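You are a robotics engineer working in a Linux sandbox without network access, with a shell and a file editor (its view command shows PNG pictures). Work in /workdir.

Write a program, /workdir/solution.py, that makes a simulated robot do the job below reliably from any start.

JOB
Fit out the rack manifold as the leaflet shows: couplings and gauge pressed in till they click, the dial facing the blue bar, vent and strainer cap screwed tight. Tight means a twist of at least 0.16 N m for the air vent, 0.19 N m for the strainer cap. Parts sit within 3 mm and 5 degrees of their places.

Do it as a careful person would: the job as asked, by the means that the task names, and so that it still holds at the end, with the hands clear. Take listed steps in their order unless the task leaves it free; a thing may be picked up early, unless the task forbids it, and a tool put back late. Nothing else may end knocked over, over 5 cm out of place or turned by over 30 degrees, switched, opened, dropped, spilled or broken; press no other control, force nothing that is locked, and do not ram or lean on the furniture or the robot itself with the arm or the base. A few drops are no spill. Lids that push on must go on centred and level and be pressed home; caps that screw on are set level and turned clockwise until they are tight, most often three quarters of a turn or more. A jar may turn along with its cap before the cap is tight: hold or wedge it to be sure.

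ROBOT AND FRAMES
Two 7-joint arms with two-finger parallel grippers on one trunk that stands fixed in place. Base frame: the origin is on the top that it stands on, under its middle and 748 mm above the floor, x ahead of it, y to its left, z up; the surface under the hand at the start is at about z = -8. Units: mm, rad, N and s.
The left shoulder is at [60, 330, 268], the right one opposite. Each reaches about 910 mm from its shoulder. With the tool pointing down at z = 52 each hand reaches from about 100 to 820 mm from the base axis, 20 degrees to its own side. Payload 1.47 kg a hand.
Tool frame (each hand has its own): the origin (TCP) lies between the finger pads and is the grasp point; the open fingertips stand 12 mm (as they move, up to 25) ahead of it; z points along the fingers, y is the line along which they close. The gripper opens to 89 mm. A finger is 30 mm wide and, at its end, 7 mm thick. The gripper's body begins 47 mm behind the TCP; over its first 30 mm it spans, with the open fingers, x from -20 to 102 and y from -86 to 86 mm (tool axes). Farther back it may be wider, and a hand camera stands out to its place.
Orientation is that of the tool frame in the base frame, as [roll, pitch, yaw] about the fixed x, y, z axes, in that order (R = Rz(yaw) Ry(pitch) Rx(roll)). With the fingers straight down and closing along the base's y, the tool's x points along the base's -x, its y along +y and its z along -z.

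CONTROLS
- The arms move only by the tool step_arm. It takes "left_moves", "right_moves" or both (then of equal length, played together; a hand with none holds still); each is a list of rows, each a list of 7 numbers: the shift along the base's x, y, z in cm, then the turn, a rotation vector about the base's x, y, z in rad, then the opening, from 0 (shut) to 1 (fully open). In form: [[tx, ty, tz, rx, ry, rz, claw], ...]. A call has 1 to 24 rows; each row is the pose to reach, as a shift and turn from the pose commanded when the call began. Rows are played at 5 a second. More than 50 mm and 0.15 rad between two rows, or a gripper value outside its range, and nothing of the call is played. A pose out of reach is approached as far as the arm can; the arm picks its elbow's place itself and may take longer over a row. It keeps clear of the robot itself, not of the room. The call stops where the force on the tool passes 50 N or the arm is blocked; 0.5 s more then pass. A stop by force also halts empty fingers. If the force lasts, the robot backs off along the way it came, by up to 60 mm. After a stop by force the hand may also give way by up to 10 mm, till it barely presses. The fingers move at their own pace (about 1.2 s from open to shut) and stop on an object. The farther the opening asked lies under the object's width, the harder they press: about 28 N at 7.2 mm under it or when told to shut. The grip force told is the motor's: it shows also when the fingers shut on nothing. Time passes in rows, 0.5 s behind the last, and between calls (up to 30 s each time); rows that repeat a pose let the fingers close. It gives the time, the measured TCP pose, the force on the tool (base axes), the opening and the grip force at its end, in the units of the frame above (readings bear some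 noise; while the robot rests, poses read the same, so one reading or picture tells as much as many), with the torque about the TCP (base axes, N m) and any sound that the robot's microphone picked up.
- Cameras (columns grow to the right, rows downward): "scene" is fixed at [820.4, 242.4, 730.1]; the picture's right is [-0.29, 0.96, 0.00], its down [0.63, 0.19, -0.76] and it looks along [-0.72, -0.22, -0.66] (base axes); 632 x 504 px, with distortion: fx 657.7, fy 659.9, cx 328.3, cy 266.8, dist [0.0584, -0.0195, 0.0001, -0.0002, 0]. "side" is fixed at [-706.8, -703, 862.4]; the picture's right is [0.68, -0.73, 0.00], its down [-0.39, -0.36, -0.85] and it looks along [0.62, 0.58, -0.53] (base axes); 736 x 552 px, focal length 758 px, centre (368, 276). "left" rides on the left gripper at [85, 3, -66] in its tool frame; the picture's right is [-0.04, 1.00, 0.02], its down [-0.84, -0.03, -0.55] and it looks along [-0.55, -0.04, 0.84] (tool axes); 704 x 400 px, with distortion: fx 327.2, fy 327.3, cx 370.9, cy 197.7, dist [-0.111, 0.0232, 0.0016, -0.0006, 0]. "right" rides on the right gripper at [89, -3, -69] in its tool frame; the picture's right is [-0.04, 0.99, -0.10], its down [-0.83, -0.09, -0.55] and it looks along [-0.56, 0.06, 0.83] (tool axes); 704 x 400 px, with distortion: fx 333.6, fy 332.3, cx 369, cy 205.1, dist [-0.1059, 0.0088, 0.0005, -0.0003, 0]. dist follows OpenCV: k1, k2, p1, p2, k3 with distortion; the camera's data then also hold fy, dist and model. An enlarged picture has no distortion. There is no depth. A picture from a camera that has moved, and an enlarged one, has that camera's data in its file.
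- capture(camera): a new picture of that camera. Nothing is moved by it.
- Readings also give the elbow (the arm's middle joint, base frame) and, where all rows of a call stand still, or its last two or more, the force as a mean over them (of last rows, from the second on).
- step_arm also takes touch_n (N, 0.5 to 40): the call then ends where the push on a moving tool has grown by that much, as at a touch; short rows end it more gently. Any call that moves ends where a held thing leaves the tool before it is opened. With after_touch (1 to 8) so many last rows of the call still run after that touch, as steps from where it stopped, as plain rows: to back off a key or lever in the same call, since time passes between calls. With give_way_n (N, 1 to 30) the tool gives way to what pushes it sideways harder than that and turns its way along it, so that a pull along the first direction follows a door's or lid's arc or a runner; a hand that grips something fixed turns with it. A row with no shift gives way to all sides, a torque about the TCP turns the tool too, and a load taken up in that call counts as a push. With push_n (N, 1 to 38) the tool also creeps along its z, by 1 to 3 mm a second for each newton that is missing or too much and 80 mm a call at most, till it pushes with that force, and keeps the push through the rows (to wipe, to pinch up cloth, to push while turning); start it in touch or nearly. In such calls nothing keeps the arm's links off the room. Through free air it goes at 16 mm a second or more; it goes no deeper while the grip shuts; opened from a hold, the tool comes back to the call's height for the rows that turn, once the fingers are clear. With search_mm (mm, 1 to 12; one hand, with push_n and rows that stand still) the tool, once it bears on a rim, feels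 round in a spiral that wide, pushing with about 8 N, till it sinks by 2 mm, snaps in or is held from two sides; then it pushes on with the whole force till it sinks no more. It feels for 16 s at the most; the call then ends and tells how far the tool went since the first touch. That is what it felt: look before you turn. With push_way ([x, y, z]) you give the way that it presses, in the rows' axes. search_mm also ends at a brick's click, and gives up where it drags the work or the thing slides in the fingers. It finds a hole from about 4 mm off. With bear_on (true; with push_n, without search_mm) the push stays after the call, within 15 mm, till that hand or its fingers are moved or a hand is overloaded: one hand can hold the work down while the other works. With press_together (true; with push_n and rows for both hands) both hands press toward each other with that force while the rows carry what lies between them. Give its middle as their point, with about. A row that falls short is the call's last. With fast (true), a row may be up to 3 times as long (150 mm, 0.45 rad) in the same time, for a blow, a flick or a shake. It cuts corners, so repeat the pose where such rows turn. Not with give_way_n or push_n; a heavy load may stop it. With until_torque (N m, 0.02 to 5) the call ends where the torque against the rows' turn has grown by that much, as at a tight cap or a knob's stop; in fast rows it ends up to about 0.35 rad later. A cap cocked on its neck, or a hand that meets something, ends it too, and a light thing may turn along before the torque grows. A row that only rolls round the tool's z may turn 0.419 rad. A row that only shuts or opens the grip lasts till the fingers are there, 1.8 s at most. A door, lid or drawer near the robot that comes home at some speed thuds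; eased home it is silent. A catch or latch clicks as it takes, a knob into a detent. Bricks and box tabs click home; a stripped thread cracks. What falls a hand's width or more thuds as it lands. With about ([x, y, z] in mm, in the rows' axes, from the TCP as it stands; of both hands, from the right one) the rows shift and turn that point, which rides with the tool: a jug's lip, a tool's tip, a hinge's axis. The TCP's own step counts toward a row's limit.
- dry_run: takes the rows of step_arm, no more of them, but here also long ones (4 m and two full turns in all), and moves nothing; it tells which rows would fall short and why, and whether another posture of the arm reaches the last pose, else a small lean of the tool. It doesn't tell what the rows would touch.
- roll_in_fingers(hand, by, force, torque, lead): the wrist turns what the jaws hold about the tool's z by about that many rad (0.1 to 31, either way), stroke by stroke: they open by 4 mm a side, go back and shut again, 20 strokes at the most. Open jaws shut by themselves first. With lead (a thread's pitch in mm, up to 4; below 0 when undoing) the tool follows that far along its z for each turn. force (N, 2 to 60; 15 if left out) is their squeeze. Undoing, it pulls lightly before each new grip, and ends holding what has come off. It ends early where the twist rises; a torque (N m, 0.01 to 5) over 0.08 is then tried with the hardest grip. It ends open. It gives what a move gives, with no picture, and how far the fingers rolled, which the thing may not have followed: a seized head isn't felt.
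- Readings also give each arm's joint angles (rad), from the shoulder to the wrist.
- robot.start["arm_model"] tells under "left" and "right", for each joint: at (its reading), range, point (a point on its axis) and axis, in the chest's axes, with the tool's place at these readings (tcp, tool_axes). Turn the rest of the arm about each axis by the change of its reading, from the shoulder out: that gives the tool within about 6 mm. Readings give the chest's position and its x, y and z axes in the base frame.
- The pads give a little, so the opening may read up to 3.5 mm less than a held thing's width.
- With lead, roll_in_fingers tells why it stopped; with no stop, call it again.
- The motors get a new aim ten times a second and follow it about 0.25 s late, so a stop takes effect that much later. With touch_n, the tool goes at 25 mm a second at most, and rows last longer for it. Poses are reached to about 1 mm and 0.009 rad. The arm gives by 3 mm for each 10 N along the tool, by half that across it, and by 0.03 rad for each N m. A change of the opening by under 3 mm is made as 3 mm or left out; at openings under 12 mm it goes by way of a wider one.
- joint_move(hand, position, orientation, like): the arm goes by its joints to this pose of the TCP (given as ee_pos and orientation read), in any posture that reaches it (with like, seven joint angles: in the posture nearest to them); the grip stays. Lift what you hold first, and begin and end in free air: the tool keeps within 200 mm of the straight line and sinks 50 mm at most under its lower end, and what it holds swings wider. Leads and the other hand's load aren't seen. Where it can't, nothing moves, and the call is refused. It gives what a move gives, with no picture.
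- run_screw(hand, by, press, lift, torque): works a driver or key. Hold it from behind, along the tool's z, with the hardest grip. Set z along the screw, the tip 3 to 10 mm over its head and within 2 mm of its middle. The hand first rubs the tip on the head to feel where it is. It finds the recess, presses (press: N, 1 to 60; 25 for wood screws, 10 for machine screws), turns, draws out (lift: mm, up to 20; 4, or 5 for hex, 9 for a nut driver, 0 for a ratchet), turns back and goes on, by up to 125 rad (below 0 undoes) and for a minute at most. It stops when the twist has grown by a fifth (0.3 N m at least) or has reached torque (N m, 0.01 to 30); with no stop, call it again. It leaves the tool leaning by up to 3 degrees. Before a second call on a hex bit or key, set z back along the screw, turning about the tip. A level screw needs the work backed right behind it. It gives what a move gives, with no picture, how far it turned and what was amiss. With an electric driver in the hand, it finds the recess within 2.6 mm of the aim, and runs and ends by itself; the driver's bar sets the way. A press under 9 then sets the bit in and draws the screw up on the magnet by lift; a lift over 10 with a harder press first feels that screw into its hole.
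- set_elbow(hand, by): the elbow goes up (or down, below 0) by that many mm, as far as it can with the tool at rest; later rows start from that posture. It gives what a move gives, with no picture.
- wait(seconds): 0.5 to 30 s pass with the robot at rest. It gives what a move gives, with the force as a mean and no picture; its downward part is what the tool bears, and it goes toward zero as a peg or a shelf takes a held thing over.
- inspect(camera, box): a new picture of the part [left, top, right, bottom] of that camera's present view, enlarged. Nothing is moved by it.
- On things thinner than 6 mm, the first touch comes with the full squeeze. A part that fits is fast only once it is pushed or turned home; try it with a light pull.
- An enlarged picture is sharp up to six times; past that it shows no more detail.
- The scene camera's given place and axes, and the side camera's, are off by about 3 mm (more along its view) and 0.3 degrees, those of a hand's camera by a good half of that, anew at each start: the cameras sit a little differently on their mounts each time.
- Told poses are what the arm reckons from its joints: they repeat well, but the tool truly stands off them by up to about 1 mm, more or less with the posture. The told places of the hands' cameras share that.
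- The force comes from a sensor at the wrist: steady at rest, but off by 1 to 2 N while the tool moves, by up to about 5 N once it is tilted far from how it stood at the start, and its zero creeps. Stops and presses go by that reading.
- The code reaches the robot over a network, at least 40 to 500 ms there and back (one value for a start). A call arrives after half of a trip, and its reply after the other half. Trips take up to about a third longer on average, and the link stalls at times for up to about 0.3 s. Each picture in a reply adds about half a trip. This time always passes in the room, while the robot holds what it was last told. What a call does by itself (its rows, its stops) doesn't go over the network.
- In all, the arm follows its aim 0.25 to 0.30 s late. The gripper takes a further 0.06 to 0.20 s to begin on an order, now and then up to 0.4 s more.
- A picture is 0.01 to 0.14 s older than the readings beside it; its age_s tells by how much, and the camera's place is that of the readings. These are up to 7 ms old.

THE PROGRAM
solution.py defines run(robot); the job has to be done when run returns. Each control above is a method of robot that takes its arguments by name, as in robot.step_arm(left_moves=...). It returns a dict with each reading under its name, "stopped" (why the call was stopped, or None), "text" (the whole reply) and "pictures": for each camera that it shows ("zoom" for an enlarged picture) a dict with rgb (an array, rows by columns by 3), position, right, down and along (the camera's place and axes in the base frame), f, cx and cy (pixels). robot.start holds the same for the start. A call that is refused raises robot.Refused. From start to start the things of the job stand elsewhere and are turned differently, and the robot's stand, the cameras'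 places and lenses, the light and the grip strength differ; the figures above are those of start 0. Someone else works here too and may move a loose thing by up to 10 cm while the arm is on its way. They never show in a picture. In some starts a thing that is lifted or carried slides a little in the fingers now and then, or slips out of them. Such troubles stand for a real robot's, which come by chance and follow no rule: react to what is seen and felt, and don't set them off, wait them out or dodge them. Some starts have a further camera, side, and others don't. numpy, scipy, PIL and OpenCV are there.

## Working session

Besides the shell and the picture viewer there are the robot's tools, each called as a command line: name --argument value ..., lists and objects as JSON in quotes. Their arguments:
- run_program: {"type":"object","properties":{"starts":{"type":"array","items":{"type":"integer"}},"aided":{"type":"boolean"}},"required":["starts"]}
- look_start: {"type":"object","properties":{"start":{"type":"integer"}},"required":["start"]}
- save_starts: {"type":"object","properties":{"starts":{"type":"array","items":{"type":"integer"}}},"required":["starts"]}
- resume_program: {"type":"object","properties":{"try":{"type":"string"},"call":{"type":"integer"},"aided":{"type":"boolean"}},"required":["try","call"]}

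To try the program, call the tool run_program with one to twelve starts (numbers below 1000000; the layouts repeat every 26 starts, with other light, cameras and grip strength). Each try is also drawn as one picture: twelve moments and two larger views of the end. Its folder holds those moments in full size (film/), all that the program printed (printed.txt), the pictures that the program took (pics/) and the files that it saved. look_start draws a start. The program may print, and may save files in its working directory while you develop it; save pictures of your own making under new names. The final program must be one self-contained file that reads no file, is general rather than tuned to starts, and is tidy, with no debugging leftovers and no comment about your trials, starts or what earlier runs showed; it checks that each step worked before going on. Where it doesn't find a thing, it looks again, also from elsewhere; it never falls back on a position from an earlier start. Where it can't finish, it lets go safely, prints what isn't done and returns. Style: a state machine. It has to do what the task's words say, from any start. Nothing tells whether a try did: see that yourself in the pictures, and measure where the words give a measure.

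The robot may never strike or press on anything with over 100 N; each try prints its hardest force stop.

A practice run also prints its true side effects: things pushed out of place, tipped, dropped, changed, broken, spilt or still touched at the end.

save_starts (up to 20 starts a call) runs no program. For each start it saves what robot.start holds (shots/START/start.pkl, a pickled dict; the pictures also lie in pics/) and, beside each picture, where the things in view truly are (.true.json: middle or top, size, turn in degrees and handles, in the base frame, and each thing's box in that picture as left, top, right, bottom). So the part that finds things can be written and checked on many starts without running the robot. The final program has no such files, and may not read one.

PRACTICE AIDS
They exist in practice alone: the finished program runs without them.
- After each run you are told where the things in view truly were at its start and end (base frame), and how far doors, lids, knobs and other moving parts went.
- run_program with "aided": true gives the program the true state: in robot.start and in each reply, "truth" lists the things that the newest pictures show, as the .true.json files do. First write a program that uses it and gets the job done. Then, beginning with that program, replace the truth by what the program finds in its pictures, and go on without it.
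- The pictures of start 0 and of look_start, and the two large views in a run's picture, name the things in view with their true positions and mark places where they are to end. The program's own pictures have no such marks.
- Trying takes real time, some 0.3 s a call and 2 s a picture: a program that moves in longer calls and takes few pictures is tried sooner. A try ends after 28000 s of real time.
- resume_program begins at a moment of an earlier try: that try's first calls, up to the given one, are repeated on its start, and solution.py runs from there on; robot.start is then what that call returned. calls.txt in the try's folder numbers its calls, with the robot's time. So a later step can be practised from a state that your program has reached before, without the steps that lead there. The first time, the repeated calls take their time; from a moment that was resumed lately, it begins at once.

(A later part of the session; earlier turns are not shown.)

```bash
cd /workdir && ls && wc -l src/* && cat src/00_head.py src/05_dbg.py src/10_geometry.py src/20_arm.py src/30_view.py
```

```text
bak
dbg.pkl
exp
pics
runs
shots
solution.py
src
start0
tools
view
    12 src/00_head.py
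    58 src/05_dbg.py
   167 src/10_geometry.py
   166 src/20_arm.py
   155 src/30_view.py
   173 src/40_rig.py
   216 src/50_plan.py
   163 src/60_manifold.py
   346 src/65_parts.py
   156 src/70_room.py
   339 src/75_grips.py
   150 src/80_survey.py
   275 src/85_hands.py
   236 src/90_job.py
  2612 total
from contextlib import suppress
from copy import copy
from dataclasses import dataclass
from functools import cached_property

import cv2
import numpy as np
from scipy import ndimage
from scipy.optimize import least_squares
from scipy.sparse.csgraph import dijkstra
from scipy.spatial.transform import Rotation

import pickle as _pickle, time as _time
np.set_printoptions(suppress=True, linewidth=200, precision=2)
class DBG:
    views = []; notes = []; t0 = _time.time(); rig = None; n = 0; f = None; truth = {}; off = False
    @classmethod
    def log(c, *a):
        if c.off: return print(*a) if c.off in ('print','all') else None
        if c.f is None: c.f = open('log.txt', 'w')
        print('[%d %.0fs cpu%.0f real%.0f]' % (c.n, c.rig.readings['time'] if c.rig else 0, _time.process_time(), _time.time() - c.t0), *[round(float(x), 2) if isinstance(x, (float, np.floating)) else x for x in a], file=c.f, flush=True)
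    @classmethod
    def call(c, rig, control, args, r):
        c.rig = rig; c.n += 1
        if 'truth' in r: c.truth = r['truth']
        if control in ('capture', 'inspect'): return
        h = args.get('hand') or ('left' if 'left_moves' in args else 'right')
        ex = {k: v for k, v in r.items() if not k.startswith(('stopped', 'text', 'time', 'truth', 'pictures', 'chest', 'arm_model', 'left_', 'right_')) and 'joints allow' not in k}
        op = {k: v for k, v in args.items() if k not in ('hand', 'left_moves', 'right_moves', 'position', 'orientation', 'like')}
        if control == 'dry_run': return c.log('  . dry', ex)
        c.log('  .', control[:5], h[0], op or '', r[h + '_ee_pos'], 'F', r[h + '_force'], 'T', r[h + '_ft_torque'], 'w', r[h + '_width'], r[h + '_gripper_force'], 'q', np.round(r[h + '_joint angles'], 2), (r['stopped'] or '')[:130], ex or '')
    @classmethod
    def view(c, v):
        v.n = c.n; c.views.append(dict(png=cv2.imencode(".png", v.rgb)[1], focal=v.focal, middle=v.middle, distortion=v.distortion, n=c.n, camera=v.camera, pose=v.pose.copy(), told=v.told, balls=v.robot_balls.astype(np.float32), truth=c.truth))
    @classmethod
    def note(c, tag, **k): c.notes.append(dict(tag=tag, n=c.n, **k))
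    @classmethod
    def dump(c): _pickle.dump(dict(views=c.views, notes=c.notes), open('dbg.pkl', 'wb'))


    NAME = {'red coupling': 'red port coupling', 'blue coupling': 'blue port coupling', 'air vent': 'air vent', 'strainer': 'mesh strainer', 'strainer cap': 'strainer cap', 'gauge': 'push-in gauge'}
    @classmethod
    def true_miss(c, part, tag='TRUE', axes=None):
        ts = [t for t in (c.truth or []) if t['name'] == c.NAME[part.kind.name]]
        if not ts: return c.log(tag, part.kind.name, part.centre)
        t = min(ts, key=lambda t: np.linalg.norm(t['centre'] - part.centre)); d = t['centre'] - part.centre
        c.log(tag, part.kind.name, 'true-model', d.round(1), '' if axes is None else (d @ axes).round(1), 'tilt', t['tilt'], 'yaw', t['yaw'], 'model yaw %.0f' % np.degrees(np.arctan2(part.pose[1, 0], part.pose[0, 0])), 'foot/top', (np.array(t['foot_top_z']) - [part.at(0)[2], part.at(part.kind.length)[2]]).round(1))
    @classmethod
    def held(c, H, tag):
        p = H.held_part(); T = H.rig.pose(H.load.hand)
        c.note('held', what=tag, pose=p.pose.copy(), tool=T, kind=p.kind.name, ports={k: q.pose.copy() for k, q in H.room.in_ports.items()})
        c.true_miss(p, 'HELD ' + tag, T[:3, :3])
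    @classmethod
    def peek(c, rig, hand, part):
        if c.truth: rig.look(hand); c.true_miss(part)
    @classmethod
    def checkpoint(c, job):
        K = list(dict.fromkeys(STEPS.values())); r = job.room
        c.note('check', time=job.rig.readings['time'], numbers=r.manifold.numbers, bare=np.packbits(r.bare), leaflet=[b.__dict__ for b in r.leaflet], loose=[(K.index(p.kind), p.pose) for p in r.loose], ports={k: p.pose for k, p in r.in_ports.items()}, done=set(job.done), corr=dict(job.rig.corrections), tones=dict(job.rig.bench_tones), aim=dict(job.rig.aim), jaws=dict(job.rig.jaws))
    resume = None; skip = ()
    @classmethod
    def main(c, job):
        if c.resume:
            d = c.resume; K = list(dict.fromkeys(STEPS.values())); r = job.room; r.set_manifold(Manifold(*d['numbers'])); r.bare = np.unpackbits(d['bare'])[:r.bare.size].reshape(r.bare.shape) > 0
            for b in d['leaflet']: B = Box.__new__(Box); B.__dict__.update(b); r.leaflet.append(B)
            r.loose = [Part(K[k], r.manifold.scale, p) for k, p in d['loose']]; r.in_ports = {k: Part(STEPS[k], r.manifold.scale, p) for k, p in d['ports'].items()}; r.map_unknown()
            job.done = d['done']; job.rig.corrections.update(d['corr']); job.rig.bench_tones.update(d['tones']); job.rig.aim = d['aim']; job.rig.jaws = d['jaws']; job.survey = job.choose
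        job.done |= set(c.skip)
        try: job.run()
        finally: c.dump()
# ----------------------------------------------------------------------------
# Geometry
# ----------------------------------------------------------------------------
EX, EY, UP = np.eye(3)


def norm(v):
    return np.linalg.norm(v, axis=-1)


def unit(v):
    v = np.asarray(v, float)
    return v / np.maximum(norm(v), 1e-9)[..., None]


def level(angle):
    """The level unit vector that has this heading."""
    return np.array([np.cos(angle), np.sin(angle), 0.0])


def heading(v):
    return float(np.arctan2(v[1], v[0]))


def wrap(angle):
    return (angle + np.pi) % (2 * np.pi) - np.pi


def around(count):
    return np.arange(count) * 2 * np.pi / count


def angle_between(a, b):
    return float(np.arccos(np.clip(unit(a) @ unit(b), -1, 1)))


def turn(vector):
    return Rotation.from_rotvec(vector).as_matrix()


def turn_between(start, end):
    """Rotation vector, in base axes, from the axes of one pose to those of another."""
    return Rotation.from_matrix(end[..., :3, :3] @ np.swapaxes(start[..., :3, :3], -1, -2)).as_rotvec()


def roll_pitch_yaw(pose):
    yaw = heading(pose[:3, 0])
    rest = turn(-yaw * UP) @ pose[:3, :3]
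    return [heading([rest[1, 1], -rest[1, 2]]), heading([rest[0, 0], -rest[2, 0]]), yaw]


def axes_from(z, x):
    """Right-handed axes with the given z and with x as near as may be to the given x."""
    z = unit(z)
    y = np.cross(z, x)
    if norm(y) < 1e-6:
        y = np.cross(z, np.roll(z, 1) * [1, -1, 1])
    y = unit(y)
    return np.stack([np.cross(y, z), y, z], 1)


def pose_of(axes, place):
    pose = np.eye(4)
    pose[:3, :3], pose[:3, 3] = axes, place
    return pose


def inverse(pose):
    return pose_of(pose[:3, :3].T, -pose[:3, :3].T @ pose[:3, 3])


def carry(pose, points):
    return np.asarray(points, float) @ pose[:3, :3].T + pose[:3, 3]


def shifted(pose, shift):
    return pose_of(pose[:3, :3], pose[:3, 3] + shift)


def turned(pose, vector, about=None):
    about = pose[:3, 3] if about is None else about
    axes = turn(vector)
    return pose_of(axes @ pose[:3, :3], about + axes @ (pose[:3, 3] - about))


def corner_distance(side, end):
    return np.hypot(np.maximum(side, 0), np.maximum(end, 0)) + np.minimum(np.maximum(side, end), 0)


def first_hit(enter, leave):
    return np.where((enter < leave) & (enter > 0), enter, np.inf)


class Box:
    def __init__(self, pose, low, high):
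        low, high = np.array(low, float), np.array(high, float)
        self.centre, self.axes, self.half = carry(pose, (low + high) / 2), pose[:3, :3], (high - low) / 2
        self.extent = np.abs(self.axes) @ self.half

    def distance(self, points):
        out = np.abs((points - self.centre) @ self.axes) - self.half
        return norm(np.maximum(out, 0)) + np.minimum(out.max(-1), 0)

    def hit(self, eye, rays):
        ways = rays @ self.axes + 1e-9
        middle, half = (self.centre - eye) @ self.axes / ways, self.half / np.abs(ways)
        return first_hit((middle - half).max(-1), (middle + half).min(-1))


class Drum:
    def __init__(self, start, end, radius):
        start, end = np.array(start, float), np.array(end, float)
        self.centre, self.axis = (start + end) / 2, unit(end - start)
        self.half, self.radius = norm(end - start) / 2, radius
        self.extent = np.abs(self.axis) * self.half + radius * np.sqrt(np.maximum(1 - self.axis ** 2, 0))

    def distance(self, points):
        offset = points - self.centre
        along = offset @ self.axis
        side = np.sqrt(np.maximum((offset ** 2).sum(-1) - along ** 2, 0)) - self.radius
        return corner_distance(side, np.abs(along) - self.half)

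    def hit(self, eye, rays):
        offset = self.centre - eye
        along, ways = offset @ self.axis, rays @ self.axis + 1e-9
        across = np.maximum((rays ** 2).sum(-1) - ways ** 2, 1e-9)
        nearest = (rays @ offset - along * ways) / across
        chord = np.sqrt(np.maximum(nearest ** 2 - (offset @ offset - along ** 2 - self.radius ** 2) / across, 0))
        middle, half = along / ways, self.half / np.abs(ways)
        return first_hit(np.maximum(nearest - chord, middle - half), np.minimum(nearest + chord, middle + half))

    def mirror(self, points, rays):
        """The directions in which rays leave the points of the surface that they hit."""
        along = ((points - self.centre) @ self.axis)[..., None]
        normals = np.where(np.abs(along) > self.half - 0.01, self.axis, unit(points - self.centre - along * self.axis))
        return unit(rays - 2 * (rays * normals).sum(-1, keepdims=True) * normals)


class Heap:
    """Whatever stands, up to a height, on the marked cells of a level grid."""

    def __init__(self, marked, corner, pitch, top):
        self.corner, self.pitch, self.top = corner, pitch, top
        self.field = pitch * (ndimage.distance_transform_edt(~marked) - ndimage.distance_transform_edt(marked) - 1)
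        self.centre, self.extent = np.zeros(3), np.array([np.inf, np.inf, top])

    def distance(self, points):
        side = sample(self.field, (points - self.corner)[..., 1::-1] / self.pitch)
        return corner_distance(side, points[..., 2] - self.top)


def clearance(solids, centres, radii, enough=40.0):
    """Least gap between each set of balls (one set a row) and the solids, capped at `enough`."""
    points = centres.reshape(-1, 3)
    radius = np.broadcast_to(radii, centres.shape[:-1]).reshape(-1)
    gap = np.full(len(points), enough)
    columns = np.ascontiguousarray(points.T, np.float32)
    reach = (radius + enough).astype(np.float32)
    for solid in solids:
        near = np.flatnonzero(np.abs(columns[1] - solid.centre[1]) < reach + solid.extent[1])
        for k in (0, 2):
            near = near[np.abs(columns[k, near] - solid.centre[k]) < reach[near] + solid.extent[k]]
        if len(near):
            gap[near] = np.minimum(gap[near], solid.distance(points[near]) - radius[near])
    return gap.reshape(centres.shape[:-1]).min(-1)


# ----------------------------------------------------------------------------
# The robot's body: shape and kinematics
# ----------------------------------------------------------------------------
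HANDS = ("left", "right")
FULL_OPENING = 88.7
PAD_HALF_WIDTH = 16.0
JOINT_MARGIN = 0.09
JOINT_STIFFNESS = np.array([1500, 1150, 750, 780, 800, 700, 800.0])  # N m per rad


def other(hand):
    return HANDS[hand == "left"]


def tip_reach(opening):
    """How far the fingertips stand ahead of the TCP at this opening."""
    return float(np.interp(opening, [0, 15, 30, 45, 60, 75, 89], [24.2, 24.8, 24.6, 23.4, 21.0, 17.2, 12.0]))


def finger_balls(opening):
    """Balls (x, y, z, radius; tool frame) that cover both fingers and their links."""
    tip, face = tip_reach(opening), opening / 2
    balls = [(x, face + 3.2, tip - z, 3.3) for x in (-13, -6.5, 0, 6.5, 13) for z in (3.1, 9)]
    balls += [(x, face + 3.2, tip - z, 3.5) for x in (-13, 0, 13) for z in (16, 23, 30, 37)]
    balls += [(x, face + 8.5, tip - z, 4.3) for x in (-4, 4) for z in (12, 20, 28, 36)]
    balls += [(x, face + 9.5, tip - 46, 8.5) for x in (-7, 7)]
    balls += [(0, face + 26, tip - 61, 11), (0, face + 43 - opening / 8, tip - 69 - opening / 8, 11)]
    balls = np.array(balls)
    return np.vstack([balls, balls * [1, -1, 1, 1]])


def palm_balls(mount):
    """Balls that cover the gripper's body and the camera on its mount (tool frame)."""
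    camera = mount[:3, 3] - 15 * mount[:3, 2]
    balls = [(x, y, -61, 15) for x in (-11, 11) for y in (-36, -12, 12, 36)]
    balls += [(0, y, -85, 31) for y in (-24, 0, 24)] + [(0, y, -115, 37) for y in (-16, 16)]
    balls += [(0, 0, -147, 46), (0, 0, -180, 42), (0, 42, -172, 16), (-42, 0, -94, 23), (-42, 0, -116, 23)]
    balls += [(*camera, 21), (*((camera + [37, 0, -125]) / 2), 14)]
    return np.array(balls)


def stand_solids(arms):
    """The post between the arms, and the column under each arm."""
    solids = [Drum([0, 0, -30], [0, 0, 45], 53), Drum([0, 0, 0], [0, 0, 90], 40),
              Box(np.eye(4), [-118, -30, 78], [72, 30, 110]), Drum([0, 0, 100], [-210, 0, 920], 27)]
    for arm in arms:
        foot = arm.shoulder * [1, 1, 0]
        solids += [Drum(foot - 30 * UP, foot + 12 * UP, 64), Drum(foot, arm.shoulder, 50)]
    return solids


def foot_plates(arms):
    return [Box(pose_of(np.eye(3), arm.shoulder * [1, 1, 0]), [-93, -67, -30], [82, 67, 1]) for arm in arms]


class Arm:
    """Kinematics of one arm, for many postures at a time."""

    def __init__(self, model, chest):
        self.at = np.array(model["at"])
        self.low, self.high = np.array(model["range"]).T
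        self.points = carry(chest, model["point"])
        self.axes = unit(model["axis"]) @ chest[:3, :3].T
        tool_axes = Rotation.from_matrix(np.array(model["tool_axes"]).T).as_matrix()
        self.tool = chest @ pose_of(tool_axes, model["tcp"])
        self.cross = np.array([np.cross(axis, np.eye(3)).T for axis in self.axes])
        self.shoulder = self.points[0]
        self.sense = np.sign(self.axes[0, 2])

    def chain(self, joints):
        """Points and axes of the joints, and the tool's pose, for each row of joint angles."""
        count = len(joints)
        sine, versine = np.sin(joints - self.at), 1 - np.cos(joints - self.at)
        axes = np.broadcast_to(np.eye(3), (count, 3, 3))
        place, last = np.broadcast_to(self.points[0], (count, 3)), self.points[0]
        points, directions = np.empty((count, 7, 3)), np.empty((count, 7, 3))
        for k, cross in enumerate(self.cross):
            place, last = place + axes @ (self.points[k] - last), self.points[k]
            points[:, k], directions[:, k] = place, axes @ self.axes[k]
            axes = axes @ (np.eye(3) + sine[:, k, None, None] * cross + versine[:, k, None, None] * (cross @ cross))
        tool = np.tile(np.eye(4), (count, 1, 1))
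        tool[:, :3, :3], tool[:, :3, 3] = axes @ self.tool[:3, :3], place + axes @ (self.tool[:3, 3] - last)
        return points, directions, tool

    def link_balls(self, points, directions):
        """Centres and radii of balls that cover the links from the shoulder to the flange."""
        shoulder, upper, elbow, wrist, flange = (points[:, k] for k in (0, 2, 3, 4, 6))
        at_shoulder, at_elbow, forearm, at_wrist, tool = (self.sense * directions[:, k] for k in (1, 3, 4, 5, 6))
        rise = unit(upper - shoulder)
        balls = [(shoulder + aside * at_shoulder + along * rise, radius) for aside, along, radius in (
            (0, 0, 62), (68, 0, 62), (72, 52, 52), (68, 105, 56), (0, 105, 54), (0, 160, 50), (0, 220, 52))]
        balls += [(elbow + 8 * at_elbow, 56), (elbow - 58 * at_elbow, 56)]
        balls += [(wrist - aside * at_elbow - back * forearm, radius) for aside, back, radius in (
            (58, 270, 56), (0, 255, 50), (0, 200, 47), (0, 150, 47))]
        balls += [(wrist - aside * at_wrist - back * forearm, radius) for aside, back, radius in (
            (42, 105, 44), (58, 55, 40), (50, 0, 48), (-5, 0, 48))]
        balls += [(flange - 100 * tool, 48), (flange - 55 * tool, 43)]
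        return np.stack([centre for centre, _ in balls], 1), np.array([radius for _, radius in balls], float)

    def solve(self, poses, joints, rounds=8):
        """Joint angles that reach the poses by least movement from `joints`, and which of them do."""
        joints = np.array(joints, float)
        open_rows = np.arange(len(joints))
        for count in range(rounds + 1):
            points, directions, tool = self.chain(joints[open_rows])
            goal = poses[open_rows]
            error = np.hstack([(goal[:, :3, 3] - tool[:, :3, 3]) / 300, turn_between(tool, goal)])
            busy = norm(error) > 1.5e-3
            open_rows = open_rows[busy]
            if count == rounds or not len(open_rows):
                break
            sweep = np.cross(directions[busy], tool[busy, None, :3, 3] - points[busy]) / 300
            effect = np.concatenate([sweep, directions[busy]], 2)
            gram = np.swapaxes(effect, 1, 2) @ effect + 2e-3 * np.eye(6)
            step = (effect @ np.linalg.solve(gram, error[busy, :, None]))[..., 0]
            joints[open_rows] += step / np.maximum(np.abs(step).max(1, keepdims=True) / 0.5, 1)
        reached = np.ones(len(joints), bool)
        reached[open_rows] = False
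        return joints, reached

    def postures(self, poses):
        """Postures of several kinds that reach the poses: (index of the pose, joint angles)."""
        offset = poses[:, :3, 3] - 240 * poses[:, :3, 2] - self.shoulder
        kinds = [(swing, roll, 1.2) for swing in (0, -0.9, 0.9) for roll in (0, -1.7, 1.7)]
        kinds += [(side * swing, side * roll, bend) for side in (-1, 1)
                  for swing, roll, bend in ((1.7, -1.2, 1.2), (0.9, 2.6, -0.7), (1.5, 2.0, -0.9), (0.5, 0, -0.5))]
        index = np.repeat(np.flatnonzero(norm(offset) < 720), len(kinds))
        if not len(index):
            return index, np.empty((0, 7))
        swing, roll, bend = np.tile(kinds, (len(index) // len(kinds), 1)).T
        span = norm(offset[index])
        seeds = np.zeros((len(index), 7))
        seeds[:, 0] = self.sense * np.arctan2(offset[index, 1], offset[index, 0]) + swing
        seeds[:, 1] = np.interp(span, [150, 400, 650], [-1.0, 0.1, 1.0])
        seeds[:, 2], seeds[:, 4], seeds[:, 5] = -0.8 * swing, roll, bend
        seeds[:, 3] = np.interp(span, [150, 400, 650], [2.7, 1.9, 0.8])
        tool = self.chain(seeds)[2]
        wanted = poses[index, :3, 0]
        seeds[:, 6] = self.sense * np.arctan2((wanted * tool[:, :3, 1]).sum(1), (wanted * tool[:, :3, 0]).sum(1))
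        joints, reached = self.solve(poses[index], seeds, 20)
        middle = (self.low + self.high) / 2
        joints = middle + wrap(joints - middle)
        good = reached & (self.room(joints) > JOINT_MARGIN)
        return index[good], joints[good]

    def room(self, joints):
        """How far the joint that is nearest to a limit stays from it."""
        return np.minimum(joints - self.low, self.high - joints).min(-1)

    def strain(self, joints):
        """A cost for postures that are near a limit, near a singular pose or much twisted."""
        near_limit = np.maximum(0.55 - np.minimum(joints - self.low, self.high - joints), 0).sum(-1)
        singular = np.maximum(0.45 - np.abs(joints[..., 5]), 0) + np.maximum(0.9 - joints[..., 3], 0)
        return 3 * near_limit + 3 * singular + 0.25 * joints[..., 2] ** 2 + 0.06 * joints[..., 4] ** 2

    def compliance(self, joints):
        """The shift (mm) and turn (rad) of the tool for each N and N m that acts on it."""
        points, directions, tool = (item[0] for item in self.chain(joints[None]))
        effect = np.hstack([np.cross(directions, tool[:3, 3] - points) / 1000, directions]).T
        give = effect / JOINT_STIFFNESS @ effect.T
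        give[:3] *= 1000
        give[:3, :3] += 0.13 * (np.eye(3) + np.outer(tool[:3, 2], tool[:3, 2]))
        give[3:, 3:] += 0.03 * np.eye(3)
        return give


# ----------------------------------------------------------------------------
# Pictures
# ----------------------------------------------------------------------------
USUAL_BENCH_TONES = (-0.5, -0.08, 4.95)


def ramp(value, low, high):
    """Rises from 0 at `low` to 1 at `high` (or falls, where `high` is the smaller)."""
    return np.clip((value - low) / (high - low), 0, 1)


def sample(image, pixels, outside=0.0):
    return ndimage.map_coordinates(image, [pixels[..., 1], pixels[..., 0]], order=1, cval=outside)


def disc(radius):
    return cv2.getStructuringElement(cv2.MORPH_ELLIPSE, (2 * radius + 1,) * 2)


def lattice(low, high, pitch, height):
    """Level grid of places; its rows run along x, its columns along y."""
    x, y = np.meshgrid(np.arange(low[0], high[0], pitch), np.arange(low[1], high[1], pitch), indexing="ij")
    return np.stack([x, y, np.full_like(x, height)], -1)


class View:
    """A picture and the camera that took it."""

    def __init__(self, picture, camera, correction):
        self.camera = camera
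        self.rgb = np.ascontiguousarray(picture["rgb"], np.uint8)
        axes = np.stack([picture["right"], picture["down"], picture["along"]], 1)
        self.told = pose_of(Rotation.from_matrix(axes).as_matrix(), picture["position"])
        self.pose = self.told @ correction
        self.focal = np.array([picture["f"], picture.get("fy", picture["f"])], float)
        self.middle = np.array([picture["cx"], picture["cy"]]) - 0.5
        self.distortion = np.array(picture.get("dist", np.zeros(5)), float)
        self.size = np.array(self.rgb.shape[1::-1])
        self.robot_balls = np.empty((0, 4))
        self.bench_tones = USUAL_BENCH_TONES

    @property
    def eye(self):
        return self.pose[:3, 3]

    def depth(self, points):
        return (points - self.eye) @ self.pose[:3, 2]

    def project(self, points):
        local = (np.asarray(points, float) - self.eye) @ self.pose[:3, :3]
        x, y = np.moveaxis(local[..., :2] / np.maximum(local[..., 2:], 1), -1, 0)
        if self.distortion.any():
            k1, k2, p1, p2, k3 = self.distortion
            r2 = np.minimum(x * x + y * y, 3)
            grow = 1 + r2 * (k1 + r2 * (k2 + r2 * k3))
            skew = 2 * np.clip(p1 * y + p2 * x, -0.02, 0.02)
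            x, y = x * (grow + skew) + p2 * r2, y * (grow + skew) + p1 * r2
        return np.stack([x, y], -1) * self.focal + self.middle

    def shows(self, points, border=0):
        pixels = self.project(points)
        return ((pixels >= border) & (pixels <= self.size - 1 - border)).all(-1) & (self.depth(points) > 20)

    def rays(self, pixels):
        flat = ((np.asarray(pixels, float) - self.middle) / self.focal).reshape(-1, 1, 2)
        flat = cv2.undistortPointsIter(flat, np.eye(3), self.distortion, None, None, (cv2.TERM_CRITERIA_COUNT, 9, 0))
        flat = flat.reshape(np.shape(pixels))
        return flat @ self.pose[:3, :2].T + self.pose[:3, 2]

    def on_level(self, pixels, height):
        rays = self.rays(pixels)
        return self.eye + rays * (height - self.eye[2]) / np.minimum(rays[..., 2:], -1e-3)

    def flat(self, image, places, outside=0.0):
        """The values of an image of this view at a grid of places."""
        pixels = self.project(places).astype(np.float32)
        pixels[self.depth(places) < 20] = -9
        return cv2.remap(image, pixels, None, cv2.INTER_LINEAR, borderValue=outside)

    @cached_property
    def grey(self):
        return self.rgb.mean(2, dtype=np.float32)

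    @cached_property
    def layers(self):
        return cv2.split(cv2.GaussianBlur(np.float32(self.rgb), (0, 0), 0.6))

    def tones(self):
        """Logarithms of red over green, of blue over green, and of green."""
        red, green, blue = np.moveaxis(np.log(cv2.GaussianBlur(self.rgb + np.float32(12), (0, 0), 0.5)), -1, 0)
        return red - green, blue - green, green

    @cached_property
    def colours(self):
        """For each colour, how much each pixel is of it, from 0 to 255."""
        warm, cool, light = self.tones()
        bench_warm, bench_cool, bench_light = self.bench_tones
        lit = ramp(light + np.maximum(np.maximum(warm, cool), 0) - bench_light, -1.2, -0.9)
        red = lit * ramp(warm - np.abs(cool), 0.3, 0.7)
        blue = lit * ramp(cool - bench_cool, 0.1, 0.25) * ramp(cool - warm - bench_cool + bench_warm, 0.1, 0.45)
        green = lit * ramp(cool - bench_cool, -0.12, -0.26) * ramp(warm, -0.15, -0.3)
        brass = lit * ramp(cool - bench_cool / 2, -0.22, -0.42) * ramp(warm, -0.3, -0.15) * (1 - red)
        dull = np.maximum(1 - red - blue - green - brass, 0)
        bench = lit * dull * ramp(warm / bench_warm, 0.35, 0.65)
        nearby = cv2.blur(bench * (light - bench_light), (121, 121)) / (cv2.blur(bench, (121, 121)) + 0.02)
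        dark = (dull - bench) * ramp(light - bench_light - nearby, -0.1, -0.3)
        shares = {"red": red, "blue": blue, "green": green, "brass": brass, "bench": bench, "dark": dark,
                  "grey": dull - bench, "any": 1 - bench}
        return {name: np.uint8(255 * share) for name, share in shares.items()}


class Cover:
    """Where known things, given as solids with their colours, and the robot stand in a picture."""

    def __init__(self, view, coloured_solids, bench):
        step = 3
        rays = view.rays(np.stack(np.meshgrid(*(np.arange(0, side, step) for side in view.size)), -1))
        ways = unit(rays).astype(np.float32)
        depth = np.full(rays.shape[:2], np.inf, np.float32)
        front = np.full(rays.shape[:2], "", "U5")

        def sighted(centre, radius):
            offset = np.float32(centre - view.eye)
            if norm(offset) < radius:
                return np.nonzero(depth)
            return np.nonzero(ways @ offset > np.sqrt(offset @ offset - radius ** 2))

        def enter(where, depths, colour):
            front[tuple(index[depths < depth[where]] for index in where)] = colour
            depth[where] = np.minimum(depth[where], depths)

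        def spread(image, shrink):
            return shrink(image, 2, origin=-1).repeat(step, 0).repeat(step, 1)[:view.size[1], :view.size[0]]

        for solid, colour in coloured_solids:
            where = sighted(solid.centre, norm(solid.extent))
            depths = solid.hit(view.eye, rays[where])
            depths[depths * np.minimum(rays[where][:, 2], -1e-6) < bench - 1 - view.eye[2]] = np.inf
            enter(where, depths, colour or "any")
        for ball in view.robot_balls + [0, 0, 0, 2.5]:
            if norm(ball[:3] - view.eye) > ball[3] + 10 and view.depth(ball[:3]) > -ball[3]:
                enter(sighted(ball[:3], ball[3]), view.depth(ball[:3]), "any")
        self.depth = spread(depth, ndimage.minimum_filter)
        # For each colour, where the known things may show it themselves.
        self.explains = {name: np.isfinite(self.depth) for name in ("grey", "dark", "any")}
        for name in ("red", "blue", "green", "brass"):
            self.explains[name] = spread((front == name) | (front == "any"), ndimage.maximum_filter)


def bench_tones(views, places):
    """The tones of the blue-green bench top as one camera renders it, from places where most is bare."""
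    tones = np.concatenate([np.transpose([sample(tone, view.project(places[view.shows(places)]))
                                          for tone in view.tones()]) for view in views])
    tones = tones[(tones[:, 0] < -0.12) & (tones[:, 2] > 4.1)]
    return np.median(tones, 0) if len(tones) > 50 else USUAL_BENCH_TONES
```

```bash
cd /workdir && cat src/65_parts.py
```

```text
# ----------------------------------------------------------------------------
# The parts
# ----------------------------------------------------------------------------
# A part's frame lies at the end that goes into the port, with z along the part; a lying part has x upward.
@dataclass(frozen=True)
class Kind:
    """A kind of part. Lengths are in mm at the manifold's scale 1."""
    name: str
    sections: tuple  # from, to, radius and colour of each; the first is the one that it is spotted by
    side_grips: tuple  # for the lying part, the best first: where along it the pads take it, and its width there
    top_grip: tuple  # for the standing part: how far down the fingertips go, and its width there
    entry: float  # how deep it goes into its port without force
    travel: float  # how much deeper it is then pressed or screwed
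    twist: float = 0.0  # N m; what it has to be screwed in with
    rests: tuple = ("lying", "standing")  # how it can rest on the bench, the likeliest first
    entry_pushes: tuple = (6,)  # N; the pushes, one after the other, that take it past a seal on its way in
    head: tuple = ()  # place, radius and thickness of a round head whose faces look along x

    @property
    def length(self):
        return self.head[0] + self.head[1] if self.head else max(high for _, high, _, _ in self.sections)

    @property
    def girth(self):
        """Height of the lying part's axis."""
        return self.head[2] / 2 if self.head else max(radius for _, _, radius, _ in self.sections)


MIRROR = 0.0
REACHES = (1.6, 1.2, 0.8)
EW = 1.0
METALS = ("grey", "brass")


def coupling(colour):
    sections = ((27.5, 53.8, 10.9, colour), (0, 12.2, 6.3, "grey"), (12.2, 17.8, 10.8, "grey"),
                (17.8, 27.5, 9, "grey"), (50, 53.9, 7, None))
    side_grips = tuple((along, 21.8) for along in (41, 34, 48, 25, 15, 8))
    return Kind(f"{colour} coupling", sections, side_grips, (32, 21.8), 6.4, 6.0, entry_pushes=(6, 10, 13, 16))


RED, BLUE = coupling("red"), coupling("blue")
VENT = Kind("air vent", ((8, 42.2, 12, "brass"), (0, 8, 5.6, "brass"), (31, 42.2, 13.1, "brass"),
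                         (42.2, 50, 4.6, "any")), ((33, 26), (27, 26), (20, 26), (40, 26), (12, 24)), (24, 26), 4.5, 4.0, 0.16)
STRAINER = Kind("strainer", ((31.3, 36.2, 11.5, "green"), (0, 4.6, 11.5, "green"), (4.6, 31.3, 10.6, None),
                             (36.2, 47.2, 4.5, "green")),
                ((27, 22.8), (20, 22.8), (34, 22.8), (8, 22.8)), (38.5, 9), 34, 0, 0, ("standing", "lying"))
CAP = Kind("strainer cap", ((-1.5, 23.7, 20.7, "dark"),), ((18, 41.4), (11, 41.4)), (8, 41.4), 1.5, 3.2, 0.19, ("standing", "lying"))
GAUGE = Kind("gauge", ((12, 33, 7.4, "brass"), (0, 12, 6.3, "grey"), (12, 18.8, 9.6, "brass")),
             ((54.4, 44.2), (49, 44.2), (60, 44.2), (13, 19.2)), (50, 20.9), 11.4, 1.0, head=(54.4, 22.1, 20.9))
# The leaflet's steps, in their order.
STEPS = {"red 1": RED, "red 2": RED, "red 3": RED, "blue 1": BLUE, "blue 2": BLUE, "blue 3": BLUE,
         "strainer": STRAINER, "cap": CAP, "vent": VENT, "gauge": GAUGE}


class Part:
    def __init__(self, kind, scale, pose):
        self.kind, self.scale, self.pose = kind, scale, pose

    def at(self, along):
        return self.pose[:3, 3] + along * self.scale * self.pose[:3, 2]

    @property
    def centre(self):
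        return self.at(self.kind.length / 2)

    @property
    def rest(self):
        return "standing" if self.pose[2, 2] > 0.7 else "lying"

    def placed(self, pose):
        return Part(self.kind, self.scale, pose)

    def coloured_solids(self, spare=0.0):
        """Its solids, each with its colour, or with None where that varies."""
        ends = spare / self.scale
        solids = [(Drum(self.at(low - ends), self.at(high + ends), radius * self.scale + spare), colour)
                  for low, high, radius, colour in self.kind.sections]
        if self.kind.head:
            place, radius, thickness = self.kind.head
            half = (thickness / 2 * self.scale + spare) * self.pose[:3, 0]
            solids.append((Drum(self.at(place) - half, self.at(place) + half, radius * self.scale + spare), "grey"))
        return solids

    def solids(self, spare=0.0):
        return [solid for solid, _ in self.coloured_solids(spare)]

    def balls(self):
        """Balls (x, y, z, radius) that roughly fill it."""
        kind = self.kind
        radius = min(kind.girth, kind.length / 2) - 1
        if kind.head or kind.girth > kind.length / 2:
            middle, reach = kind.head[:2] if kind.head else (kind.length / 2, kind.girth)
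            ring = (reach - radius) * np.array([level(angle) for angle in around(8)])
            balls = [(*offset, radius) for offset in (ring[:, ::-1] if kind.head else ring) + middle * UP]
        else:
            balls = [(0, 0, along, radius) for along in np.linspace(21, kind.length - radius - 1, 4)]
        if kind.length > 30:
            balls += [(0, 0, 6, 5), (0, 0, 21, 8)]
        balls = np.array(balls) * self.scale
        return np.c_[carry(self.pose, balls[:, :3]), balls[:, 3]]

    def collides_with(self, part):
        balls = part.balls()
        return clearance(self.solids(), balls[:, :3], balls[:, 3]) < -4


def resting(kind, scale, rest, place, angle, along):
    """A part at rest on the bench, with its point `along` straight above `place`."""
    if rest == "standing":
        return Part(kind, scale, pose_of(turn(angle * UP), place))
    foot = place + scale * (kind.girth * UP - along * level(angle))
    return Part(kind, scale, pose_of(axes_from(level(angle), UP), foot))


class Patch:
    """A square of a picture around a place, in which parts are drawn and compared with what it shows."""

    def __init__(self, view, cover, centre, reach, pitch):
        self.view, self.pitch = view, pitch
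        self.step = pitch * view.focal[0] / view.depth(centre)
        half = int(reach / pitch)
        self.corner = view.project(centre) - half * self.step
        self.pixels = self.corner + self.step * np.indices((2 * half + 1,) * 2).T
        self.rays = view.rays(self.pixels)
        column, row = np.moveaxis(np.clip(self.pixels.round(), 0, view.size - 1).astype(int), -1, 0)
        inside = ((self.pixels >= 0) & (self.pixels <= view.size - 1)).all(-1)
        self.cover = np.where(inside, cover.depth[row, column], 0)
        self.explained = {name: mask[row, column] for name, mask in cover.explains.items()}
        self.shown = {}

    def colour(self, name):
        if name not in self.shown:
            self.shown[name] = sample(self.view.colours[name], self.pixels) / 255
        return self.shown[name]

    def draw(self, part):
        """The part's depth at each point of the patch, and where it shows each of its colours.

        Bare steel counts as grey only where it does not mirror the bench.
        """
        solids, colours = zip(*part.coloured_solids())
        depths = np.array([solid.hit(self.view.eye, self.rays) for solid in solids])
        depth = depths.min(0)
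        drawn = {}
        for solid, colour, mask in zip(solids, colours, np.isfinite(depths) & (depths == depth)):
            if colour in METALS:
                rays = self.rays[mask]
                mask[mask] = solid.mirror(self.view.eye + rays * depth[mask, None], rays)[:, 2] > MIRROR
            if colour:
                drawn[colour] = mask | drawn.get(colour, False)
        return depth, drawn

    def gain(self, part):
        """The area (square mm) that only the part explains, less the area where it is contradicted."""
        depth, drawn = self.draw(part)
        total = 0.0
        for name, mask in drawn.items():
            votes = np.minimum(2 * self.colour(name) - 1, np.where(self.explained[name], 0.15, 1))
            total += votes[mask & (depth < self.cover)].sum() * (0.3 if name == "any" else 1)
        return total * self.pitch ** 2

    def judge(self, part):
        """The share of the part that is in view, how well its colours match, and how much clutter surrounds it."""
        depth, drawn = self.draw(part)
        seen, body = depth < self.cover, np.isfinite(depth)
        matches = [self.colour(name)[mask & seen].mean() + 0.2 * (name == "grey") for name, mask in drawn.items()
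                   if (mask & seen).sum() > (0.5 if name == "any" else 0.12) * seen.sum()]
        away = ndimage.distance_transform_edt(~body) * self.pitch - 1.5 * self.pitch / self.step
        ring = (away > 1) & (away < 7)
        free = ring & np.isinf(self.cover)
        clutter = self.colour("any")[free].sum() / max(free.sum(), 0.5 * ring.sum(), 1)
        return seen.sum() / max(body.sum(), 1), min(matches, default=0.0), clutter

    def misfit(self, part):
        """A function that tells, for poses near the part's, how the picture differs from the part's drawing."""
        depth, drawn = self.draw(part)
        body = np.isfinite(depth)
        if not body.any():
            return lambda pose: []
        away, nearest = ndimage.distance_transform_edt(~body, return_indices=True)
        depth = depth[tuple(nearest)]
        coloured = np.any(list(drawn.values()), 0)[tuple(nearest)]
        weight = ramp(ndimage.gaussian_filter(coloured * 1.0, 1.4), 0.75, 1)
        used = (away < 5) & (weight > 0) & ~ndimage.binary_dilation(self.cover < depth, iterations=2)
        anchors = carry(inverse(part.pose), self.view.eye + self.rays[used] * depth[used, None])
        layers = []
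        for name, mask in drawn.items():
            mask, zone = (body, mask[tuple(nearest)]) if name == "any" else (mask, True)
            layers.append((ndimage.gaussian_filter(self.colour(name), 1.4),
                           ndimage.gaussian_filter(mask * 1.0, np.hypot(1.4, 0.6 / self.step))[used],
                           (weight * zone * (mask | ~self.explained[name]))[used]))

        def differences(pose):
            places = (self.view.project(carry(pose, anchors)) - self.corner) / self.step
            return np.concatenate([(sample(shown, places) - wanted) * share for shown, wanted, share in layers])

        return differences


class Outline:
    """The outline of a part as it is drawn in a patch, and the edges that the picture shows across it."""
    STEPS = np.linspace(-4.5, 4.5, 37)  # mm

    def __init__(self, patch, part):
        self.view, self.grain = patch.view, patch.pitch / patch.step
        depth = patch.draw(part)[0]
        body = np.isfinite(depth)
        rim = body & ~ndimage.binary_erosion(body) & (depth < ndimage.minimum_filter(patch.cover, 5))
        soft = ndimage.gaussian_filter(body * 1.0, 1.5)
        self.out = -unit(np.stack(np.gradient(soft)[::-1], -1)[rim])
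        self.pixels = patch.pixels[rim] + 0.45 * patch.step * self.out
        self.anchors = carry(inverse(part.pose), self.view.eye + patch.rays[rim] * depth[rim, None])
        self.drawn_at = patch.pixels[rim]
        across = self.pixels[:, None] + self.out[:, None] * self.STEPS[:, None] / self.grain
        reach = max(0.6, 0.3 / self.grain) * self.out[:, None]
        inner, outer = (np.stack([sample(layer, across + side * reach) for layer in self.view.layers], -1)
                        for side in (-1, 1))
        self.edges = norm(outer - inner) / (norm(outer + inner) / 2 + 150)

    def moved(self, pose):
        """How far outward each point of the outline goes as the part takes a pose."""
        return ((self.view.project(carry(pose, self.anchors)) - self.drawn_at) * self.out).sum(-1) * self.grain

    def near_edges(self, pose, reach):
        return self.edges * np.exp(-0.5 * ((self.STEPS - self.moved(pose)[:, None]) / reach) ** 2)

    def misfit(self, pose, reach):
        """A function that tells, for poses near the given one, how far the outline is from the edges within reach."""
        near = self.near_edges(pose, reach)
        places, trust = near ** 4 @ self.STEPS / ((near ** 4).sum(1) + 1e-12), ramp(near.max(1), 0.01, 0.06)
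        return lambda pose: EW * trust * reach * np.arctan((self.moved(pose) - places) / reach)


def fit_part(part, sights, move, doubt, pitches=(2.2, 1.2)):
    """The part moved to where pictures show first its colours, then its outline.

    `move` makes a pose of numbers, each good to about `doubt`.
    """
    def settle(start, misfits):
        def differences(numbers):
            pose = move(part, numbers * doubt)
            return np.concatenate([misfit(pose) for misfit in misfits] + [0.3 * numbers])

        numbers = least_squares(differences, start, ftol=1e-3, xtol=1e-3, max_nfev=10).x
        return numbers, part.placed(move(part, numbers * doubt))

    numbers, found = np.zeros(len(doubt)), part
    for pitch in pitches:
        numbers, found = settle(numbers, [patch_for(view, cover, found, pitch).misfit(found) for view, cover in sights])
    patches = [patch_for(view, cover, found, 0.7) for view, cover in sights]
    colours, outlines = [patch.misfit(found) for patch in patches], [Outline(patch, found) for patch in patches]
    for reach in REACHES:
        numbers, found = settle(numbers, colours + [outline.misfit(found.pose, reach) for outline in outlines])
    return found


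def slide_on_bench(part, numbers):
    return shifted(turned(part.pose, numbers[2] * UP, part.centre), [*numbers[:2], 0])


def patch_for(view, cover, part, pitch):
    slant = norm(part.centre - view.eye) / view.depth(part.centre)
    reach = 1.1 * slant * part.scale * np.hypot(part.kind.length / 2, part.kind.girth)
    return Patch(view, cover, part.centre, reach + 8 + 4 * pitch, pitch)


def blots(view, cover, colour, area, bench):
    """The middles (pixels) of the unexplained blots of a colour that are very roughly of an area."""
    mask = ((view.colours[colour] > 127) & ~cover.explains[colour]).astype(np.uint8)
    _, _, stats, centres = cv2.connectedComponentsWithStats(cv2.morphologyEx(mask, cv2.MORPH_OPEN, disc(1)))
    places = view.on_level(centres, bench)
    shares = stats[:, 4] * (view.depth(places) / view.focal[0]) ** 2 / area
    return centres[(shares > 0.15) & (shares < 4) & (norm(places) < 1100)]


def spot_parts(view, cover, kind, scale, bench):
    """Guesses at parts of a kind: for each blot of its colour, the best pose for each way to rest."""
    low, high, radius, colour = kind.sections[0]
    marks = [(colour, (low + high) / 2, 2 * radius * max(high - low, 2 * radius), kind.rests)]
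    if kind.head:
        marks.append(("grey", kind.head[0], 2 * kind.head[1] * kind.head[2], ["standing"]))
    for colour, along, area, rests in marks:
        for pixel in blots(view, cover, colour, area, bench):
            patch = Patch(view, cover, view.on_level(pixel, bench + 15), 75, 2.5)
            if (patch.colour("any") * np.isinf(patch.cover)).mean() > 0.45:
                continue
            for rest in rests:
                angles = around(18) if rest == "lying" else around(6) / 2 if kind.head else [0]
                heights = [kind.girth] if rest == "lying" else [along] if kind.head else [along, high]
                places = [view.on_level(pixel, bench + height * scale) - height * scale * UP for height in heights]
                best = max((resting(kind, scale, rest, place, angle, along) for angle in angles for place in places),
                           key=patch.gain)
                if patch.gain(best) > (300 if colour in ("grey", "dark") else 0):
                    yield best


def confirm_part(view, cover, part, fixtures):
    """The part fitted to a picture, or None if the picture does not bear it out."""
    grain = view.depth(part.centre) / view.focal[0]
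    doubt = np.array([5, 5, 0.3 if part.rest == "lying" or part.kind.head else 0])
    part = fit_part(part, [(view, cover)], slide_on_bench, doubt)
    patch = patch_for(view, cover, part, 1.0)
    (in_view, match, clutter), gain, balls = patch.judge(part), patch.gain(part), part.balls()
    overlap = -clearance(fixtures, balls[:, :3], balls[:, 3])
    part.marks = in_view, match, clutter, gain, overlap  #DBG
    if DBG.off == "all": print("      ", view.n, part.kind.name, part.rest, part.centre, np.array(part.marks))  #DBG
    plain = in_view > 0.45 and match > 0.55 and clutter < 0.3 and gain > (400 if part.kind in (CAP, GAUGE) else 100)
    return part if plain and overlap < 2 + 1.5 * grain else None


def support(part, sights):
    """How well the pictures (each a view and its cover) bear a part out: the sum of their gains, and its match."""
    gains, matches = [], []
    for view, cover in sights:
        if view.shows(part.centre):
            patch = patch_for(view, cover, part, 1.5)
            in_view, match, _ = patch.judge(part)
            gains.append(patch.gain(part))
            matches += [match] if in_view > 0.6 else []
    return sum(gains), np.mean(matches) if matches else None


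def slip_seen(view, cover, part, tool):
    """How far a hand's camera sees a part off its place between the pads, and how well it matches there."""
    across = unit(np.cross(tool[:3, 1], part.centre - view.eye))

    def slide(held, numbers):
        return shifted(held.pose, numbers[0] * across)

    patch = Patch(view, cover, part.centre, 70, 1.5)
    found = max((part.placed(slide(part, [shift])) for shift in range(-16, 17, 4)),
                key=lambda guess: patch.gain(guess) - 4 * norm(guess.centre - part.centre))
    found = fit_part(found, [(view, cover)], slide, np.array([3.0]), (1.2, 0.6))
    return (found.centre - part.centre) @ across, patch_for(view, cover, found, 0.6).judge(found)[1]


def dial_marks(view, gauge):
    """The share of the gauge's face toward a camera that is taken up by fine dark marks."""
    place, radius, thickness = gauge.kind.head
    side = np.sign((view.eye - gauge.at(place)) @ gauge.pose[:3, 0])
    grid = lattice([-radius, -radius], [radius, radius], 0.3, side * thickness / 2)
    face = view.flat(view.grey, gauge.at(place) + gauge.scale * grid[..., ::-1] @ gauge.pose[:3, :3].T)
    face = np.log(cv2.GaussianBlur(face, (0, 0), 0.8) + 10)
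    marks = cv2.morphologyEx(face, cv2.MORPH_BLACKHAT, disc(5)) > 0.2
    return marks[norm(grid[..., :2]) < 0.75 * radius].mean()
```

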